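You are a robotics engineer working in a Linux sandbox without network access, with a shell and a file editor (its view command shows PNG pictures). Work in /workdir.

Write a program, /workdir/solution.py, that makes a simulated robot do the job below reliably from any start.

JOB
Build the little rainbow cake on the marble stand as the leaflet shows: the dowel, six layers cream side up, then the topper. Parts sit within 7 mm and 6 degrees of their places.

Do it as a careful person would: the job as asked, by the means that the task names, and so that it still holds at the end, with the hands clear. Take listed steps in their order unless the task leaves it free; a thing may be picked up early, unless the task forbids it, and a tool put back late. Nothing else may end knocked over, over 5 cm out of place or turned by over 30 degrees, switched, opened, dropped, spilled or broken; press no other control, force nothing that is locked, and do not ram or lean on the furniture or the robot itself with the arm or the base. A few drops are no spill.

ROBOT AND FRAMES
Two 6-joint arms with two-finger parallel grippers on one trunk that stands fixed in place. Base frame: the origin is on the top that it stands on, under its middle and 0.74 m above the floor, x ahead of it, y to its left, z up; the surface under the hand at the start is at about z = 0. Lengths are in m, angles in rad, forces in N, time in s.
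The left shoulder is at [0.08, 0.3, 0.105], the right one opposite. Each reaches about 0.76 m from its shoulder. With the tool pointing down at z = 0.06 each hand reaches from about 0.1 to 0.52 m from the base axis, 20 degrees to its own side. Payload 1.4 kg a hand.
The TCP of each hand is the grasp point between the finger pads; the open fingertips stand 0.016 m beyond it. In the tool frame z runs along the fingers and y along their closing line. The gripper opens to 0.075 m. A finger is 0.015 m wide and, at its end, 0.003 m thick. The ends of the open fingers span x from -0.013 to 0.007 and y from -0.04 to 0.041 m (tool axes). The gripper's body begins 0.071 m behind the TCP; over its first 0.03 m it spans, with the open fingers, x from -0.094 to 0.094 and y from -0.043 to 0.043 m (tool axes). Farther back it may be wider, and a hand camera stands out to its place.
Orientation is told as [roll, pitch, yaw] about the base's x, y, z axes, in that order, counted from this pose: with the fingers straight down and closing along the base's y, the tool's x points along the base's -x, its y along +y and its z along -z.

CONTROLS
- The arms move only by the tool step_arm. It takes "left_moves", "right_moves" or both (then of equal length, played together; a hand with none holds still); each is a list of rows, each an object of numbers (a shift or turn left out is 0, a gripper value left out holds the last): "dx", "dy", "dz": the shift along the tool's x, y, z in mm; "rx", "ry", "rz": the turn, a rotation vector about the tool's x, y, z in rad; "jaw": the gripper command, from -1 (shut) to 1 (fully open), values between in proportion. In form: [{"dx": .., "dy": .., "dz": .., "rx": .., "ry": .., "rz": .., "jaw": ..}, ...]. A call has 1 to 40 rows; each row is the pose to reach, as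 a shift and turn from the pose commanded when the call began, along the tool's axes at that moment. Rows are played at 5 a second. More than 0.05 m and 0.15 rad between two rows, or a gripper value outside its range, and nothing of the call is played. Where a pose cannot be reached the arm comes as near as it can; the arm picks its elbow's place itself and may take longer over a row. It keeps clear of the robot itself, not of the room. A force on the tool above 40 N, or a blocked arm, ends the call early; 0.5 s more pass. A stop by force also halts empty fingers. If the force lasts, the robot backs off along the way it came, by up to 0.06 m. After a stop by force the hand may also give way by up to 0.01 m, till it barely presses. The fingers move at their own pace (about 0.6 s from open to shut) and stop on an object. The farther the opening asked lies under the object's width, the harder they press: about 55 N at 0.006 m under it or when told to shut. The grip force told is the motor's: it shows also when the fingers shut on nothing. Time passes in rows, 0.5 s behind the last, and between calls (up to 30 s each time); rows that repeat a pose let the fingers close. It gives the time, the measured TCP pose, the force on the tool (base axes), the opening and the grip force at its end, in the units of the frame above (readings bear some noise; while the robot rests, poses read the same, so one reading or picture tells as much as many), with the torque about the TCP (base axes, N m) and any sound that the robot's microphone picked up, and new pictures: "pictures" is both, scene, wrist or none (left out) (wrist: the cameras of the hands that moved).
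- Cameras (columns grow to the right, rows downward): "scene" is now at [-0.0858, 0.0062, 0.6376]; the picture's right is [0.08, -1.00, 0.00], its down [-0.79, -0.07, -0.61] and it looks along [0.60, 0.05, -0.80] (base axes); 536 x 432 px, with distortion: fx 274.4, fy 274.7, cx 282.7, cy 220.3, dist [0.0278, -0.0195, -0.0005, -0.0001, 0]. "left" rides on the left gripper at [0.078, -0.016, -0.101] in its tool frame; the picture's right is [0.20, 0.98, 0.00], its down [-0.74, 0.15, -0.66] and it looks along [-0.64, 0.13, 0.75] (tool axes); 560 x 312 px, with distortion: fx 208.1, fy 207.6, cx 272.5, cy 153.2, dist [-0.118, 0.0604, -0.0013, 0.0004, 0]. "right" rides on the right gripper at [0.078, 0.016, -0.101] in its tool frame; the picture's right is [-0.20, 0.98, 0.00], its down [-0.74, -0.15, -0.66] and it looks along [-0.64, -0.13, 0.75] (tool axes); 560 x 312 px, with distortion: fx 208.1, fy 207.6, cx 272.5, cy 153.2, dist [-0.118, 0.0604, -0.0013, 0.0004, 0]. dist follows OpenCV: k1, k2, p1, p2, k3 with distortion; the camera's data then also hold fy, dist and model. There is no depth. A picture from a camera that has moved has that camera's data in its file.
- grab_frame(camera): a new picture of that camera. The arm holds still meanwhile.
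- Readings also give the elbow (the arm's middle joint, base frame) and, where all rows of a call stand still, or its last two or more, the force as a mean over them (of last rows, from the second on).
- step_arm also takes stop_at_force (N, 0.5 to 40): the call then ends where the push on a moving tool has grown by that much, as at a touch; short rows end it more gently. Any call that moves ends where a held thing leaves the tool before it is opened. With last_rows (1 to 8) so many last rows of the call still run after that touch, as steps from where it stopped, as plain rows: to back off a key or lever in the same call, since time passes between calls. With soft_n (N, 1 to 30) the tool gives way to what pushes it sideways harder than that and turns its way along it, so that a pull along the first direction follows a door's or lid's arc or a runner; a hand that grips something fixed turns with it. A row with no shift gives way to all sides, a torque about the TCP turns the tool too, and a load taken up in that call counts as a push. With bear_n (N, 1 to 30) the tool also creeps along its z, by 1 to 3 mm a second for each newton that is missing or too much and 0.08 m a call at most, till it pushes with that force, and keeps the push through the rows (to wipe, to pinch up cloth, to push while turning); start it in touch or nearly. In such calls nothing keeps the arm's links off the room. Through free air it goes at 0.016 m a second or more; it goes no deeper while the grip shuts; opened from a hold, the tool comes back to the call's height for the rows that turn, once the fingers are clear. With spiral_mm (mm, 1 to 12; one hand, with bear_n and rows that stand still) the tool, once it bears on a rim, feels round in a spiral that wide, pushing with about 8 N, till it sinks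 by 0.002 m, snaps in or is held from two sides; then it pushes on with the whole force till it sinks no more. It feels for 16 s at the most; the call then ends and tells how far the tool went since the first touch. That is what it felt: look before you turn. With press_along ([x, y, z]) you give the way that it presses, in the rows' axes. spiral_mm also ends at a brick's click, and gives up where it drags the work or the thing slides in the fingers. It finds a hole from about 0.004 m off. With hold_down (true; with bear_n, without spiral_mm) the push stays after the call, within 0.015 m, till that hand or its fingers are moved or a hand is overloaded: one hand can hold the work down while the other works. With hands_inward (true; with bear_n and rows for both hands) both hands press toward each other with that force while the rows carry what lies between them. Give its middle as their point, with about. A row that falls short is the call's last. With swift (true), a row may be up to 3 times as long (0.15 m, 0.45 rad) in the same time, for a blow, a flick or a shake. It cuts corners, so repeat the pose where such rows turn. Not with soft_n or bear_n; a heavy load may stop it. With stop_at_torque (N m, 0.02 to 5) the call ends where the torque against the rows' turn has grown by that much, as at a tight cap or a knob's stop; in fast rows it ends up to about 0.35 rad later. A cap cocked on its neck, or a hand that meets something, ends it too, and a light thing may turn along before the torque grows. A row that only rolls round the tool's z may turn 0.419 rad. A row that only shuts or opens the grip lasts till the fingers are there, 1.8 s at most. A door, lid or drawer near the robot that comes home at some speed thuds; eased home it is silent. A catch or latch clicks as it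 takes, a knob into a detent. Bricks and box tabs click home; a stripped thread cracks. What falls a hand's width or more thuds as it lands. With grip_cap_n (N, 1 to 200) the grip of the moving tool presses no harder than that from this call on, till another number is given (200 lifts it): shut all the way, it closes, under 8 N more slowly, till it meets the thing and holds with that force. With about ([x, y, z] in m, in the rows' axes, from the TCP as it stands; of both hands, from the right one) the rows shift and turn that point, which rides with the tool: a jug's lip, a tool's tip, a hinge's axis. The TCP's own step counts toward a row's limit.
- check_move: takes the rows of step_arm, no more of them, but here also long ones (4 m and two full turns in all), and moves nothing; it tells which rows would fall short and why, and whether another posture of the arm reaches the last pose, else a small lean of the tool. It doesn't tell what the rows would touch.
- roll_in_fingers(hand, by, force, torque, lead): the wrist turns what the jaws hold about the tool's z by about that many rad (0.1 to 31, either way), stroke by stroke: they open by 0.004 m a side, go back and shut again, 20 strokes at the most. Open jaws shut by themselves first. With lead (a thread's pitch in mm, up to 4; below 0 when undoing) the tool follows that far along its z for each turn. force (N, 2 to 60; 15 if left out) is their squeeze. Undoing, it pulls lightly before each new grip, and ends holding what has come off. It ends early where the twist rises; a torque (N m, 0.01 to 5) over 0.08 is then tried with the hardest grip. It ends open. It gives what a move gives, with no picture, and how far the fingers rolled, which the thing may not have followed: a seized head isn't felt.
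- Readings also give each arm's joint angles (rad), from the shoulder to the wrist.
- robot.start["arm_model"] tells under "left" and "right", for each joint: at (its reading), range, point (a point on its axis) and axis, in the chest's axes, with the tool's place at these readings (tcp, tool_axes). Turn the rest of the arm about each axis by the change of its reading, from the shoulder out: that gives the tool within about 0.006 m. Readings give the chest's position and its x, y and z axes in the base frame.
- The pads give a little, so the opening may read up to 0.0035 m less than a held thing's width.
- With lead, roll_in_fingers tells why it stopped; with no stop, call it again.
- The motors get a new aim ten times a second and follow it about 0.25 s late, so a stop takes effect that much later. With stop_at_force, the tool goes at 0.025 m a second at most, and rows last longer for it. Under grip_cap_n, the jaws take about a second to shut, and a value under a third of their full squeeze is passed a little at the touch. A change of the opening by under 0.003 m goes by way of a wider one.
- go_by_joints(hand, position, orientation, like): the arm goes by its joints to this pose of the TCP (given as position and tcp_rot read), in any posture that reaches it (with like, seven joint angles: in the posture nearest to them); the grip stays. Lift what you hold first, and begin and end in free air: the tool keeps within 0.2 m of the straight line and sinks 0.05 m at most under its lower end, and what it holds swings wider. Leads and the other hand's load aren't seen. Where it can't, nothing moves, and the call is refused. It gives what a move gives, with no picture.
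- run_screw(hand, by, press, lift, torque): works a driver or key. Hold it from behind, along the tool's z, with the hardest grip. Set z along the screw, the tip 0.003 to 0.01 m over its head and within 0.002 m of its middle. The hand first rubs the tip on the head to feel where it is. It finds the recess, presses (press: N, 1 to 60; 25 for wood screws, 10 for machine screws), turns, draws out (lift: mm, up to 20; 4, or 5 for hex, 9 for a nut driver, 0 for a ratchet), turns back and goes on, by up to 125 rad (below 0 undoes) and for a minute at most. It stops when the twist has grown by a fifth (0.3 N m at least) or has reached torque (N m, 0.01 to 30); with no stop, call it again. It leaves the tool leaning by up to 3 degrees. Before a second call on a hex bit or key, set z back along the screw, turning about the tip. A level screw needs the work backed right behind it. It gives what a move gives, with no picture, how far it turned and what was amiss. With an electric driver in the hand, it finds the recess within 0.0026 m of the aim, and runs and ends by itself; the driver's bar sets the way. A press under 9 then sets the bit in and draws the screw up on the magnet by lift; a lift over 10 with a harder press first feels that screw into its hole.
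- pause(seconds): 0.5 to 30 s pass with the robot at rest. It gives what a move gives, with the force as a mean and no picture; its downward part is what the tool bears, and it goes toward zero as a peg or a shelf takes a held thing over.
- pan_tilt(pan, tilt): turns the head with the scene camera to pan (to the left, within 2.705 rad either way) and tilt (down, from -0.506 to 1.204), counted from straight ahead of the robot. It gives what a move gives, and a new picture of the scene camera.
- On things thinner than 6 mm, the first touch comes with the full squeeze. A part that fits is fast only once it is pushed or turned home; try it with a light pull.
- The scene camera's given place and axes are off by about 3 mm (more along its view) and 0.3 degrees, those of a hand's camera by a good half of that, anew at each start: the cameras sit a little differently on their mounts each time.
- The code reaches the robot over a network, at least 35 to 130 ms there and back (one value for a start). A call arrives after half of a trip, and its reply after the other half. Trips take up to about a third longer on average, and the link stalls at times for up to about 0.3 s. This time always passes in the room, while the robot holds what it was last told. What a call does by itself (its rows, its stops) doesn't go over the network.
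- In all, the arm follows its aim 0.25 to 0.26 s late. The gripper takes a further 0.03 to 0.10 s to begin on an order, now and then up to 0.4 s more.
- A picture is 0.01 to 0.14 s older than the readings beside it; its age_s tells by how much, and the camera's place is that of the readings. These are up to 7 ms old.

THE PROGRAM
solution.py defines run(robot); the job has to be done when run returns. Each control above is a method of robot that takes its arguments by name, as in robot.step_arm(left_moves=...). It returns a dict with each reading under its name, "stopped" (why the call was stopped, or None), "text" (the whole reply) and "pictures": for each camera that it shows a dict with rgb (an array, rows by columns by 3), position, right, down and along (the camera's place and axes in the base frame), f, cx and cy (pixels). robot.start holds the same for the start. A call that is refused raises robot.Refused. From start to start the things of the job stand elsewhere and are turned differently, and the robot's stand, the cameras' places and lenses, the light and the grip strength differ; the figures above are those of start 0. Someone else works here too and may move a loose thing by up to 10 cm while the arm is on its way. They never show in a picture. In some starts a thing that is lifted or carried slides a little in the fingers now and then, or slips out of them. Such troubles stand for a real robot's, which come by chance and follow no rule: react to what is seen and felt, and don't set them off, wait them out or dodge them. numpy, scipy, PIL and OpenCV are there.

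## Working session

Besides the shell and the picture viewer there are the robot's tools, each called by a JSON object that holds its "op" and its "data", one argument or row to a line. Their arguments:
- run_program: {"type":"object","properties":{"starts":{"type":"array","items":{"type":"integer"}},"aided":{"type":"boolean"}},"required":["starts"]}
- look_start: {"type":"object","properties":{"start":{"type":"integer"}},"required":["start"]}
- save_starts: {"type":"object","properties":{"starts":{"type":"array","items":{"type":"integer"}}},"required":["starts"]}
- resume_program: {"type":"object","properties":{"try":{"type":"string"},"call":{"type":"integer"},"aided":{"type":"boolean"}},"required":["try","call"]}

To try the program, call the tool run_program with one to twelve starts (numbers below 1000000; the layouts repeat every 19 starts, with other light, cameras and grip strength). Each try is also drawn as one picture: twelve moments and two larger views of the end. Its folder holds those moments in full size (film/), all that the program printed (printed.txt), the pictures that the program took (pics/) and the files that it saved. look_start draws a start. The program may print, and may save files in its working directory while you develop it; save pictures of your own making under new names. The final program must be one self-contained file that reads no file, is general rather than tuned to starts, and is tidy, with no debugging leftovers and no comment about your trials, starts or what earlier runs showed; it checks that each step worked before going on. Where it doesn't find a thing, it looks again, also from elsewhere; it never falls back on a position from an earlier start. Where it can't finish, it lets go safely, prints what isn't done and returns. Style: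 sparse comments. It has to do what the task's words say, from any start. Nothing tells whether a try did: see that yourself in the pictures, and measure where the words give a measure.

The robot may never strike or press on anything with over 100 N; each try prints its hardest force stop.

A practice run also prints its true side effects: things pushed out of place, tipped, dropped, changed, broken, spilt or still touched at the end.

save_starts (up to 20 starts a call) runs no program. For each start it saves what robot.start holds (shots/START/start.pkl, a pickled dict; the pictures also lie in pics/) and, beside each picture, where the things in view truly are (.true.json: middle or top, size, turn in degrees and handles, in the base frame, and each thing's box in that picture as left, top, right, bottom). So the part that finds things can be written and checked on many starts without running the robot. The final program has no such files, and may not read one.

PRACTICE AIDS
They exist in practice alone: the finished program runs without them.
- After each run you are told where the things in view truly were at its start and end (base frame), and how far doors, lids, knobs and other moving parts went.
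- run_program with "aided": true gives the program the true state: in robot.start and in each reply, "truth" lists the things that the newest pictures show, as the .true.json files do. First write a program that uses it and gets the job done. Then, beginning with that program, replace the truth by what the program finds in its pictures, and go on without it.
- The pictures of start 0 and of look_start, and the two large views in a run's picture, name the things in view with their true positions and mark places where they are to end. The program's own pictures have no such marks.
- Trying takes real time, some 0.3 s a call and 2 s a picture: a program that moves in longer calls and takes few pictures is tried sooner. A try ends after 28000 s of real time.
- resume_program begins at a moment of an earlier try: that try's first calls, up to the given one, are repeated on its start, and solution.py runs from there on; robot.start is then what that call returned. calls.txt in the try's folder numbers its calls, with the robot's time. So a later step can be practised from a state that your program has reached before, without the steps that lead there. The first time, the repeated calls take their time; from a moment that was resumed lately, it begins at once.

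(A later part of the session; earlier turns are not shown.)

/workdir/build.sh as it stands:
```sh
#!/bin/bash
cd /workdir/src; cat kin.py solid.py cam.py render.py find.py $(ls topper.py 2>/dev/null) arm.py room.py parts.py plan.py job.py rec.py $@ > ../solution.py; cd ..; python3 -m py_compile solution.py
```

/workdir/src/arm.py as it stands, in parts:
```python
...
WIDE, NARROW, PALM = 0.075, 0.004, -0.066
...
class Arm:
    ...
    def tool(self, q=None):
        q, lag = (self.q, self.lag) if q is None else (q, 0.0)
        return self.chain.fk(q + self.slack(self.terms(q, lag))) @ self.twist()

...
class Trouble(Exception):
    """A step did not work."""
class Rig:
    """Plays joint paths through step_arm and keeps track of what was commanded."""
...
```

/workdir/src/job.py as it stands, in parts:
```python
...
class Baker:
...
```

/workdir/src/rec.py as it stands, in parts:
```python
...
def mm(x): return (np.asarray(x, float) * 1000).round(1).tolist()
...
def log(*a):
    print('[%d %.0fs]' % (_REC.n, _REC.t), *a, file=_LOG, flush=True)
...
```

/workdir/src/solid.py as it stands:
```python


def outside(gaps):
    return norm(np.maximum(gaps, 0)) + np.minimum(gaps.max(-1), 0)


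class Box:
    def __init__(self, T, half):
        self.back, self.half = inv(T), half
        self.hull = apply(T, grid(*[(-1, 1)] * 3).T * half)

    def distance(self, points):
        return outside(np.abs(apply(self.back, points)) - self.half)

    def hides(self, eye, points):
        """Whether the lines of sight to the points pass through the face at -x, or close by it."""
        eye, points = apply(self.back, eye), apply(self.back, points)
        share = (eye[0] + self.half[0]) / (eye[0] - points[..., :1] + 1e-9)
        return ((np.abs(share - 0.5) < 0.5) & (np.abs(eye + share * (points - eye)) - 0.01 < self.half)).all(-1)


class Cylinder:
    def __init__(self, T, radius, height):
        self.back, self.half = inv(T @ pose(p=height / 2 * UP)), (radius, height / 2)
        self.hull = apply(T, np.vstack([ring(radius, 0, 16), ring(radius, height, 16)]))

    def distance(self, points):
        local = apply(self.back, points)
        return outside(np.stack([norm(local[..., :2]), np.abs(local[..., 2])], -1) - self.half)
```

```bash
cd /workdir && cat src/find.py src/topper.py
```

```text
ORDER = ["purple", "blue", "green", "yellow", "orange", "red"]
# Logarithms of a sponge's colour over that of its cream, less their mean.
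TINTS = {"purple": (0.03, -0.36, 0.33), "blue": (-0.40, -0.08, 0.48), "green": (-0.18, 0.39, -0.21),
         "yellow": (0.38, 0.27, -0.65), "orange": (0.58, 0.05, -0.63), "red": (0.63, -0.27, -0.36),
         "pink": (0.14, -0.16, 0.02), "brown": (0.24, 0.0, -0.24)}
CREAM_CAST = np.array([1.07, 1.01, 0.92])

BOARD = 0.008
BOARD_HALF, REST_HALF = np.array([0.37, 0.16, BOARD / 2]), np.array([0.06, 0.025, 0.019])
LAYER_R, LAYER_H, SPONGE_H, HOLE_R, BEADS, BEAD_RING = 0.028, 0.016, 0.0125, 0.006, 15, 0.0225
STAND_R, STAND_TOP, SOCKET = 0.075, 0.042, 0.0235
DOWEL_R, DOWEL_L, BORE_R = 0.005, 0.119, 0.0027
POLE = DOWEL_L - SOCKET
REST_TOP, REST_DOWEL_TOP = 0.038, 0.133
LEAFLET_W, LEAFLET_H, LEAFLET_SLOPE = 0.42, 0.265, 0.5

SPONGE = Lathe([(HOLE_R, 0), (LAYER_R, 0), (LAYER_R, SPONGE_H), (HOLE_R, SPONGE_H), (HOLE_R, 0), (0, 0)],
               [0, 0, 0, 2, 3])
CREAM_BAND = Lathe([(0.027, SPONGE_H), (0.026, 0.0147), (BEAD_RING, 0.0157), (0.019, 0.0147), (0.018, SPONGE_H)],
                   [1] * 4)
CREAM = Balls(ring(BEAD_RING, 0.0128, BEADS), 0.0051, 0.0035, 1)


def pole(height):
    return Lathe([(DOWEL_R, 0), (DOWEL_R, height), (BORE_R, height), (0, height)], [4, 4, 5])


def layer_shape(cream, spike=0.0):
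    return Shape([SPONGE, cream] + [pole(spike)] * (spike > 0), [(LAYER_R, 0), (LAYER_R, LAYER_H), (DOWEL_R, spike)],
                 LAYER_H / 2 * UP, ((1, 4), (0, 2), (), ()))


LAYER = layer_shape(CREAM_BAND)


class Plan:
    """A picture laid out flat on a level plane over the table."""
    CELL = 0.0025

    def __init__(self, view, z, hidden=False):
        x, y = np.meshgrid(np.arange(0, 0.74, self.CELL), np.arange(-0.62, 0.66, self.CELL), indexing="ij")
        self.points = np.stack([x, y, np.full_like(x, z)], -1)
        self.rgb = blur(sample(view, self.points), 0.8)
        self.seen = view.inside(view.project(self.points)) & (sample(view, self.points, (view.robot | hidden) * 1.0) < 0.5)
        if view.screen:
            self.seen &= ~view.screen.hides(view.T[:3, 3], self.points)

    def at(self, image, offsets):
        return np.stack([np.roll(image, -np.round(o[:2] / self.CELL).astype(int), (0, 1)) for o in np.array(offsets)])

    def peaks(self, score, floor):
        i, j = np.nonzero((score == ndimage.maximum_filter(score, 15)) & (score > floor) & self.seen)
        return [(self.points[i[k], j[k]], score[i[k], j[k]]) for k in np.argsort(-score[i, j])]


def layer_spots(view):
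    """Pale rings round coloured middles; a tilted layer's ring looks narrower."""
    plan = Plan(view, BOARD + SPONGE_H)
    pale, plain = np.log(plan.rgb.min(-1) + 20), -2 * saturation(plan.rgb)
    inner, *outer = (np.array([plan.at(x, ring(r, 0, 12)) for x in (pale, plain)]) for r in (0.0095, 0.0175, 0.022))
    step = (np.array(outer) - inner).min(1).max(0)
    return [p for p, _ in plan.peaks(blur(np.sort(step, 0)[1:5].mean(0), 1), 0.06)[:16]]


def colour_name(colours):
    """Which layer has these colours of side, cream and top; None if no layer has."""
    if not {0, 1, 2} <= set(colours) or saturation(colours[1]) > 0.42:
        return None
    shade = np.log(np.maximum(colours[0], 4) / np.maximum(colours[1], 4))
    tint = shade - shade.mean()
    name = max(TINTS, key=lambda n: unit(TINTS[n]) @ tint)
    if name in ("orange", "brown"):
        name = "brown" if shade.max() < -0.65 else "orange"
    if shade.mean() < 0 and unit(TINTS[name]) @ unit(tint) > 0.94 and norm(tint) > 0.55 * norm(TINTS[name]):
        return name


def sponge_hues(name):
    """A function that tells how plain each pixel is and how much it has of this sponge's colour."""
    def hues(rgb):
        shares = np.log((np.abs(rgb) + 3) / CREAM_CAST) @ unit(np.array([TINTS[n] for n in ORDER])).T
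        own, most = shares[..., ORDER.index(name)], np.maximum(shares.max(-1), 0.01)
        shade = np.minimum((own / norm(TINTS[name]) - 0.4) / 0.3, (own / most - 0.975) / 0.02)
        return np.clip([plainness(rgb), shade, 0 * shade], 0, 1)

    return hues


def fit_layer(view, T, loose, hidden=False, spike=0.0, rough=True):
    radius = LAYER_R * view.f[0] / norm(T[:3, 3] - view.T[:3, 3]) * rough
    found = fit(view, layer_shape(CREAM_BAND, spike), T, (3, 2) if radius > 30 else (2, 1) if radius > 18 else (1,), loose, hidden)
    if found.match > 0.4:
        beads = sample(view, apply(found.T, ring(0.0215, 0.015, 120))).min(-1)
        spin = turn(UP, -np.angle(np.fft.rfft(beads)[BEADS]) / BEADS)
        found = fit(view, layer_shape(CREAM, spike), found.T @ pose(spin), (1,), loose, hidden)
    return found


def find_layers(view, room, loose=(0.03, 0.2)):
    """The layers that lie cream side up, by name."""
    layers = {}
    for p in layer_spots(view):
        found = fit_layer(view, pose(p=room.landing(view, p, SPONGE_H) - SPONGE_H * UP), loose)
        shown = found.axis[2] > 0.85 and sample(view, apply(found.T, LAYER.hull), view.robot * 1.0).mean() < 0.6
        name = shown and colour_name(found.colours)
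        if name and found.match > 0.75:
            layers[name] = best_of([found, layers.get(name)])
    return layers


def find_stand(view, room):
    """The middle of the stand's top: pale and plain, with a round edge."""
    plan = Plan(view, STAND_TOP)
    grey = np.log(plan.rgb.mean(-1) + 10)
    warm = np.log((plan.rgb[..., 0] + 10) / (plan.rgb[..., 2] + 10))
    pale = (saturation(plan.rgb) < 0.25) & (plan.rgb.min(-1) > 90)
    inner, outer = ring(STAND_R - 0.004, 0, 36), ring(STAND_R + 0.004, 0, 36)
    edge = plan.at(grey, inner) - plan.at(grey, outer) + np.abs(plan.at(warm, inner) - plan.at(warm, outer))
    edge = np.where(plan.at(pale, inner), np.tanh(edge / 0.12), -0.5) * plan.at(plan.seen, outer)
    found = plan.peaks(edge.mean(0) * (room.off_board(plan.points) < 0), 0.62)
    return found and Fit(pose(p=found[0][0]), found[0][1])


def woodiness(rgb):
    red, green, blue = np.moveaxis(np.log(rgb + 10), -1, 0)
    return np.clip((red - blue - 0.22) / 0.15, 0, 1) * (np.abs(green - 0.55 * red - 0.45 * blue) < 0.12)


def rectangle(x, y):
    corners = [(x, y, 0), (-x, y, 0), (-x, -y, 0), (x, -y, 0)]
    return np.vstack([np.linspace(corners[i - 1], corners[i], n)[1:-1] for i, n in enumerate((6, 12, 6, 12))])


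def find_rest(view, hole):
    """Pose of the wooden block round the dowel's hole."""
    def contrast(T):
        inner, outer = (sample(view, apply(T, rectangle(*REST_HALF[:2] + grown))) for grown in (-0.005, 0.005))
        own = np.median(inner, 0)
        return np.mean(np.minimum(norm(outer - own), 30) - np.minimum(norm(inner - own), 45))

    return max((pose(turn(UP, a), hole + d) @ pose(p=0.03 * AHEAD) for a in circle(90)
                for d in np.vstack([np.zeros(3), ring(0.005, 0, 4)])), key=contrast) @ pose(p=-REST_HALF[2] * UP)


def find_standing_dowel(view, hidden):
    """Where a thin pale upright line rises from a wooden block."""
    plan = Plan(view, REST_TOP, hidden)
    pale, free = blur(np.log(np.where(view.robot, 150, view.rgb.min(-1)) + 10), 0.6), 1.0 - hidden
    side = across(plan.points - view.T[:3, 3]) * 0.011
    ridges = []
    for up in along(UP, np.linspace(0.008, REST_DOWEL_TOP - REST_TOP - 0.008, 9)):
        middle, left, right = (sample(view, plan.points + up + k * side, pale) for k in (0, 1, -1))
        ridges.append(np.tanh(4 * np.maximum(middle - np.maximum(left, right), -0.1)) * sample(view, plan.points + up, free))
    block = plan.at(woodiness(plan.rgb), ring(0.018, 0, 12)).mean(0)
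    found = plan.peaks(np.mean(ridges, 0) * np.minimum(block / 0.7, 1), 0.55)
    return found and Fit(pose(p=found[0][0] + (REST_DOWEL_TOP - REST_TOP - DOWEL_L) * UP), found[0][1])


def find_lying_dowel(view, hidden):
    """A thin pale line on the table; which end is which is left open."""
    plan, found = Plan(view, BOARD + DOWEL_R, hidden), []
    pale = np.log(plan.rgb.min(-1) + 10)
    likely = plan.seen * plainness(plan.rgb) * (np.abs(plan.points - 0.31 * AHEAD) < [0.25, 0.55, 1]).all(-1)
    for R in tipped(circle(45, np.pi), np.pi / 2, 0):
        ridge = np.tanh(8 * np.maximum(pale - plan.at(pale, along(R[:, 1], [-0.009, 0.009])).max(0), -0.04)) * likely
        score = plan.at(ridge, along(R[:, 2], np.linspace(-0.055, 0.055, 23))).mean(0)
        found += [Fit(pose(R, p - DOWEL_L / 2 * R[:, 2]), match) for p, match in plan.peaks(score, 0.3)[:1]]
    return best_of(found)


def find_board(view):
    """Pose of the grey rectangle on the wood."""
    plan, found = Plan(view, BOARD / 2), []
    wood = (woodiness(plan.rgb) - 0.5) * plan.seen
    for R in turn(UP, np.radians(np.arange(78, 103, 1.5))):
        inner, outer = (plan.at(wood, rectangle(*BOARD_HALF[:2] + grown) @ R.T).mean(0) for grown in (-0.006, 0.006))
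        found += [Fit(pose(R, p), score) for p, score in plan.peaks(blur(outer - inner, 1), 0.22)[:1]]
    return best_of(found)


def find_leaflet(view):
    """A solid for the leaflet, found by its lower edge: paper behind it, wood before and beside it."""
    plan = Plan(view, 0.002)
    wood = woodiness(plan.rgb)
    half = LEAFLET_W / 2
    edge = [((0, y), (-0.008, 0)) for y in np.linspace(-half, half, 15)]
    lean = LEAFLET_SLOPE * AHEAD + UP
    score = np.mean([np.diff(plan.at(wood, [np.subtract(p, n), np.add(p, n)]), axis=0)[0] for p, n in edge], 0)
    picture = woodiness(blur(view.rgb, 0.8))
    for height in (0.01, 0.03, 0.05):
        for y in (-half, half):
            out, within = (sample(view, plan.points + height * lean + [0, y * k, 0], picture) for k in (1.04, 0.96))
            score = score + (out - within) / 6
    face = [height * lean + [0, y, 0] for height in (0.06, 0.14, 0.24) for y in np.linspace(-half, half, 5) * 0.9]
    score = score - 2 * np.mean([sample(view, plan.points + p, picture) for p in face], 0)
    score = score - (plan.points[..., 0] < 0.33)
    found = plan.peaks(blur(score.astype(np.float32), 1), 0.5)
    R, middle = turn(LEFT, np.arctan(LEAFLET_SLOPE)), LEAFLET_H / 2 * lean
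    return found and Box(pose(R, found[0][0] + middle), [0.004, half, norm(middle)])


def masked(view, points):
    mask = np.zeros((view.h, view.w), np.uint8)
    corners = np.clip(view.project(points), -3000, 3000).round().astype(np.int32)
    return cv2.fillConvexPoly(mask, cv2.convexHull(corners), 1) > 0


STAND_HOLE = Shape([Lathe([(0.0062, 0), (0.0045, 0), (0, 0)], [0, 1])], [(0.0062, 0)])
BORE, BARE_TOP = (Shape([Lathe([(DOWEL_R, z), (DOWEL_R, 0), (BORE_R, 0), (0, 0)], [0, 0, 1])], [(DOWEL_R, z), (DOWEL_R, 0)])
                  for z in (-0.003, -0.02))
DOWEL = Shape([Lathe([(0, 0), (DOWEL_R, 0), (DOWEL_R, DOWEL_L), (0, DOWEL_L)], [0] * 3)],
              [(DOWEL_R, z) for z in np.linspace(0, DOWEL_L, 5)], DOWEL_L / 2 * UP)
STAND = Shape([Lathe([(STAND_R, -0.009), (STAND_R, 0), (HOLE_R, 0), (0, 0)], [0, 0, 1])], [(STAND_R, -0.009), (STAND_R, 0)])
SPIKED_STAND = Shape([*STAND.parts, pole(POLE)], [(STAND_R, -0.009), (STAND_R, 0), (DOWEL_R, POLE)])


def trace_dowel(view, T, start, reach, tilt, hidden=False):
    """Move the dowel across the line of sight onto a pale, even stripe between two edges."""
    heights, cell = np.arange(start + 0.003, DOWEL_L - 0.002, 0.001), DOWEL_R / 10
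    middle = apply(T, heights.mean() * UP)
    side = unit(np.cross(T[:3, 2], middle - view.T[:3, 3]))
    half = int((reach + 0.06 * tilt) / cell) + 16
    points = apply(T, along(UP, heights))[:, None] + along(side, np.arange(-half, half + 1) * cell)
    strip = sample(view, points)
    free = (sample(view, points, (view.robot | hidden) * 1.0) < 0.5) & view.inside(view.project(points))
    edge, rough = (norm(ndimage.gaussian_filter(np.log(strip + 10), (1.5, 1, 0), order)) for order in ((0, 1, 0), (1, 0, 0)))
    edge, rough = (edge / (edge + 0.025) - 0.3) * free, rough / (rough + 0.05)
    unlike = ndimage.uniform_filter1d((rough + 4 * np.maximum(saturation(strip) - 0.2, 0)) * free, 13, axis=1)
    score = np.roll(edge, 10, 1) + np.roll(edge, -10, 1) - unlike
    offset = slope = 0.0
    for span, step, lean in ((reach, cell, np.arange(-tilt, tilt + 0.005, 0.01)), (cell, cell / 5, np.linspace(-0.008, 0.008, 9))):
        offsets, slopes = grid(offset + np.arange(-span, span + step / 2, step), slope + lean)
        columns = half + (offsets[:, None] + slopes[:, None] * (heights - heights.mean())) / cell
        scores = ndimage.map_coordinates(score, np.broadcast_arrays(np.arange(len(heights)), columns), order=2).sum(1)
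        scores /= max(free.mean(1).sum(), 5)
        best = (scores - 0.05 * (offsets / reach) ** 2 - 0.05 * (slopes / tilt) ** 2).argmax()
        offset, slope = offsets[best], slopes[best]
    R = swing(T[:3, 2], T[:3, 2] + slope * side) @ T[:3, :3]
    return Fit(pose(R, middle + offset * side - heights.mean() * R[:, 2]), match=scores[best])


def slide_to_foot(view, T, level):
    """Move a standing dowel along the line of sight till it meets the wood at that level."""
    foot = apply(T, (level - T[2, 3]) * UP)
    near = unit((view.T[:3, 3] - foot) * [1, 1, 0]) * (DOWEL_R + 0.0012)
    points = foot + near + along(UP, np.arange(-0.025, 0.025, 0.0005))
    shown = ndimage.binary_erosion(view.inside(view.project(points)), iterations=6)
    step = ndimage.gaussian_filter1d(saturation(sample(view, points)), 3, order=1) * shown
    if step.min() > -0.012:
        return T
    return shifted(T, view.at_height(view.project(points[step.argmin()]), level) - near - foot)


def slide_to_end(view, T):
    """Move a hanging dowel along its length to the first edge across it."""
    near = unit((view.T[:3, 3] - T[:3, 3]) * [1, 1, 0]) * 0.8 * DOWEL_R
    shifts = along(T[:3, 2], np.arange(0.018, -0.022, -0.0005))
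    points = (T[:3, 3] + near + shifts)[:, None] + along(np.cross(near, UP), np.linspace(-0.55, 0.55, 5))
    edge = norm(ndimage.gaussian_filter1d(np.log(sample(view, points) + 10).mean(1), 2, 0, 1))
    ends = np.flatnonzero((edge == ndimage.maximum_filter1d(edge, 7)) & (edge > max(0.014, 3 * np.percentile(edge, 25))))
    ends = ends[ends <= ends[:1].sum() + 17]
    return shifted(T, shifts[ends[edge[ends] > 0.4 * edge[ends].max()][0]]) if len(ends) else T


def laid_level(view, T, z):
    """Move both ends of the dowel along their lines of sight to that height."""
    foot, top = view.at_height(view.project(apply(T, along(UP, [0, DOWEL_L]))), z)
    R = tipped(angle_about(UP, AHEAD, top - foot), np.pi / 2, 0)
    return pose(R, (foot + top - DOWEL_L * R[:, 2]) / 2)


def bore_darkness(view, T):
    """How much darker than its rim the middle of the dowel's upper end is."""
    steps = np.linspace(-0.002, 0.002, 9)
    places = grid(steps, steps, DOWEL_L + np.arange(-0.025, 0.025, 0.001)).T
    rim, hole = (np.log(sample(view, apply(T, places[:, None] + ring(r, 0, 12))).mean(-1) + 10) for r in (0.0039, 0.0007))
    return (np.sort(rim)[:, :4].mean(-1) - hole.mean(-1)).max()


def track_layer(view, name, T, reach, loose, roll=0.0, hidden=False, spike=0.0):
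    hues = sponge_hues(name)
    guess = guess_near(view, layer_shape(CREAM_BAND, spike), hues, T, reach, roll, hidden)
    for rough in (False, True) * bool(guess.match > 30):
        found = fit_layer(view, guess.T, loose, hidden, spike, rough)
        if found.match > 0.6 and hues(found.colours.get(0, CREAM_CAST))[1]:
            return found
        log('      reject', name, round(guess.match), round(found.match, 2), found.colours.get(0))


def find_socket(view, near, reach, hidden):
    """A dark spot that has the stand's edge round it."""
    ray, steps = unit(near - view.T[:3, 3]), np.arange(-reach, reach, 0.0005)
    places = near + along(across(ray), steps) + along(np.cross(across(ray), ray), steps)[:, None]
    rim, hole = (np.log(sample(view, places[:, :, None] + ring(k * HOLE_R, 0, 12)) + 10) for k in (1.45, 0.4))
    dark = np.sort(rim.min(-1))[..., :8].mean(-1) - hole.max(-1).mean(-1) - sample(view, places, view.robot * 1.0)
    peaks = (dark == ndimage.maximum_filter(dark, 9)) & (dark > 0.1)
    best = best_of([Fit(pose(p=p), min(depth, 0.5) / 2 + edge.match) for p, depth in zip(places[peaks], dark[peaks])
                    for edge in seek(view, STAND, pose(p=p), 0.002, hidden)], 0.2)
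    return best and fit(view, STAND_HOLE, best.T, (1,), ([0.003, 0.003, 1e-4], 1e-3), hidden)


def fit_top(view, shape, top, loose, hidden):
    """Move the dowel's upper end, across the line of sight only, to where the picture shows it."""
    found, eye = fit(view, shape, pose(p=top), (1,), (loose, 1e-3), hidden), view.T[:3, 3]
    return eye + unit(found.p - eye) * norm(top - eye) if found.match > 0.3 else top


def find_bare_top(view, near, reach, hidden):
    guess = best_of(seek(view, SPIKED_STAND, pose(p=near - POLE * UP), reach, hidden), 0.06)
    if guess:
        top = guess.p + POLE * UP
        if not sample(view, top[None], (view.robot | hidden) * 1.0):
            return Fit(pose(p=fit_top(view, BARE_TOP, top, 0.002, hidden)), guess.match)
        return Fit(pose(p=near if norm(top - near) < 0.006 else top), guess.match)


def find_mouth(view, count, near, reach, hidden=False):
    """What takes the next part once so many are in place: the stand's hole or the dowel's upper end."""
    if count == 0:
        return find_socket(view, near, reach, hidden)
    bare, down = POLE - (count - 1) * LAYER_H, pose(p=-DOWEL_L * UP)
    if count == 1:
        top = find_bare_top(view, near, reach, hidden)
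    else:
        spike = bare + LAYER_H
        below = track_layer(view, ORDER[count - 2], pose(p=near - spike * UP), reach, (0.006, 0.006), 0, hidden, spike)
        top = below and Fit(below.T @ pose(p=spike * UP), below.match)
    if top and count > len(ORDER):
        return Fit(pose(p=fit_top(view, BORE, top.p, [0.001, 0.001, 0.0003], hidden)), top.match)
    return top and Fit(trace_dowel(view, top.T @ down, DOWEL_L - bare, 0.003, 0.03, hidden).T @ inv(down), top.match)


PIN_L, CLOUD_Z, CLOUD_R, ARCH_Z, ARCH_R, ARCH_T, TOPPER_H = 0.0225, 0.03, 0.0245, 0.0395, 0.0218, 0.0056, 0.061
BANDS = np.linspace(0.0043, ARCH_R, 7)
ARCH = Lathe([*((r, -ARCH_T / 2) for r in BANDS), *((r, ARCH_T / 2) for r in BANDS[::-1]), (BANDS[0], -ARCH_T / 2)],
             [3, 4, 5, 6, 7, 8, 8, 8, 7, 6, 5, 4, 3, 3], pose(turn(AHEAD, np.pi / 2), ARCH_Z * UP), -0.012)
CLOUD = Lathe([(0, PIN_L), (0.0235, PIN_L), (CLOUD_R, 0.0265), (0.0234, 0.0303), (0.021, 0.033), (0.0146, 0.0384), (0, 0.0404)],
              [1, 0, 0, 0, 0, 0])
TOPPER = Shape([ARCH, CLOUD, Lathe([(0, 0), (0.0017, 0.003), (0.0017, PIN_L)], [2, 2])],
               [(0.0003, 0), (0.024, PIN_L), (CLOUD_R, 0.03)], 0.036 * UP, ((0, 1), (8,), (3, 4, 5), (6, 7)))
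TOPPER.hull = np.vstack([TOPPER.hull] + [apply(ARCH.frame, ring(ARCH_R, side * ARCH_T / 2, 20)[:11]) for side in (1, -1)])
ON_PIN, ON_ARCH = np.radians(44), np.radians(124)


RESTING = np.vstack([tipped(*grid([0], [0], circle(12, np.pi))), tipped(*grid(circle(10), [ON_PIN / 2], circle(6, np.pi))),
                     tipped(*grid(circle(18), [ON_PIN], circle(6, np.pi))), tipped(*grid(circle(24), [ON_ARCH], [np.pi / 2]))])


def rainbow_hues(rgb):
    """How plain, how red and how green or blue each pixel is."""
    red, green, blue = np.moveaxis(np.log(rgb + 10), -1, 0)
    return np.clip([plainness(rgb), (red - 1.4 * green + 0.4 * blue - 0.2) / 0.35,
                    (np.maximum(green, blue) - red - 0.08) / 0.2], 0, 1)


def guess_topper(view, middle, reach, hidden, turns=RESTING):
    return guess_poses(view, TOPPER, rainbow_hues, middle, turns, reach, hidden)


def find_cloth(view, hidden):
    """A solid round the widest cluster of red stripes."""
    plan = Plan(view, 0.02, hidden)
    red = (rainbow_hues(plan.rgb)[1] > 0.4) & plan.seen
    labels = ndimage.label(ndimage.distance_transform_edt(~red) * plan.CELL < 0.022)[0] * red
    sizes = np.bincount(labels[red], minlength=1)
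    if sizes.max() * plan.CELL ** 2 > 0.0015:
        middle, size, angle = cv2.minAreaRect(plan.points[labels == sizes.argmax(), :2].astype(np.float32))
        if max(size) > 0.09:
            return Box(pose(turn(UP, np.radians(angle)), (*middle, 0.03)), np.r_[np.divide(size, 2), 0.03])


def topper_spots(view, hidden):
    """Small things on the table with edges all round, most likely first."""
    free = ~(view.robot | hidden)
    whole, a, b = (blur(x * free, 4) for x in edge_tensor(np.log(blur(view.rgb, 0.7) + 25), 0.08))
    plan = Plan(view, 0.03)
    roundness = sample(view, plan.points, whole - 0.8 * np.hypot(a, b) + blur(rainbow_hues(view.rgb)[1] * free, 4))
    lone = roundness - plan.at(roundness, ring(0.06, 0, 16)).mean(0)
    return [p for p, _ in plan.peaks(lone * (plan.points[..., 0] > 0.1), 0.03)[:8]]


def find_topper(view, room, hidden):
    spots = sorted(topper_spots(view, hidden), key=lambda p: -guess_topper(view, p, 0.024, hidden, RESTING[::5])[0].match)
    best = best_of([guess_topper(view, p, 0.024, hidden)[0] for p in spots[:4]], 90)
    log('topper guess', best and (mm(best.p), round(best.match)))
    return best and room.rested(view, TOPPER, best)


def follow_pin(view, T):
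    """Swing the topper about its cloud onto the brown line that runs out from under it, and end the pin there."""
    middle, side = apply(T, CLOUD_Z * UP), unit(np.cross(T[:3, 2], T[:3, 3] - view.T[:3, 3]))
    swings, lengths = np.arange(-0.3, 0.3, 0.01), np.arange(0.006, CLOUD_Z + 0.005, 0.0005)
    axes = unit(T[:3, 2] + along(side, swings))
    points = middle - axes[:, None] * lengths[:, None]
    brown = blur(np.log(view.rgb + 10) @ np.float32([0, 1, -1.6]), 0.6)
    own, left, right = (sample(view, points + k * 0.0032 * side, brown) for k in (0, 1, -1))
    eye = apply(inv(T), view.T[:3, 3])
    behind = np.isin(TOPPER.cast(eye, apply(inv(T), points).reshape(-1, 3) - eye)[2], (0, 1)).reshape(own.shape)
    free = ~behind & (sample(view, points, view.robot * 1.0) < 0.5)
    scores = np.cumsum((np.tanh(3 * np.maximum(own - np.maximum(left, right), 0)) - 0.3) * free, 1)
    scores -= 30 * swings[:, None] ** 2 + ((lengths - CLOUD_Z) / 0.004) ** 2
    i, j = np.unravel_index(scores.argmax(), scores.shape)
    log('   pin', round(scores[i, j], 1), round(swings[i], 2), mm(lengths[j] - CLOUD_Z), free[i, :j].sum() / 2)
    return pose(swing(T[:3, 2], axes[i]) @ T[:3, :3], points[i, j]) if scores[i, j] > 4 else None


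def track_topper(view, T, reach):
    """One picture doesn't tell how the topper leans toward the camera: that is left as it is."""
    side = unit(np.cross(T[:3, 2], T[:3, 3] - view.T[:3, 3]))
    guess = guess_near(view, TOPPER, rainbow_hues, T, reach, 0.75)
    found = fit(view, TOPPER, guess.T, (1,), (0.003, 0.06), locked=side)
    log('      topper', round(guess.match), mm(guess.axis - T[:3, 2]), round(found.match, 2))
    if found.match < (0.45 if guess.match > 40 else 0.82):
        return None
    pinned, spine = follow_pin(view, found.T), along(UP, [CLOUD_Z, TOPPER_H])
    unmoved = norm(view.project(apply(found.T, spine)) - view.project(apply(T, spine))).max() < 4
    return Fit(pinned if pinned is not None else T if unmoved else found.T, found.match)
```

```bash
cd /workdir && cat > src/exp_drop.py <<'EOF'

_MAXT = 14
_play, _init, _pick = Rig.play, Baker.__init__, Baker.pick
_S = {}
def _new_init(self, robot):
    _init(self, robot)
    rng = np.random.default_rng(int(abs(robot.start['left_position'][2] * 1e4 + robot.start['right_position'][2] * 1e7)))
    which = [0] * (rng.random() < 0.6) + list(rng.choice(np.arange(1, 7), 2, False)) + [7] * (rng.random() < 0.6)
    _S.update(b=self, count=0, drops={int(k): (1 + (rng.random() < 0.8), rng.random()) for k in which})
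    log('DROPS', _S['drops'])
def _new_pick(self, part, planner):
    _S['count'] = 0
    _pick(self, part, planner)
def _new_play(self, paths, opening=None):
    b = _S['b']
    if b.hold is not None and b.busy in paths and b.placed in _S['drops'] and opening is None:
        _S['count'] += 1
        when, share = _S['drops'][b.placed]
        if _S['count'] == when:
            del _S['drops'][b.placed]
            arm, path = b.busy, paths[b.busy]
            _play(self, {arm: path[:len(path) if when == 1 else 1 + int(share * len(path))]})
            log('DROP', b.placed, mm((arm.tool() @ b.hold)[:3, 3]))
            _play(self, {arm: np.array([arm.aim] * 4)}, min(b.width + 0.012, WIDE))
            _play(self, {arm: np.array([arm.aim] * 2)}, 0)
            raise Trouble('test drop')
    _play(self, paths, opening)
Rig.play, Baker.__init__, Baker.pick = _new_play, _new_init, _new_pick
EOF
./build.sh exp_drop.py
```

```text
(no output)
```

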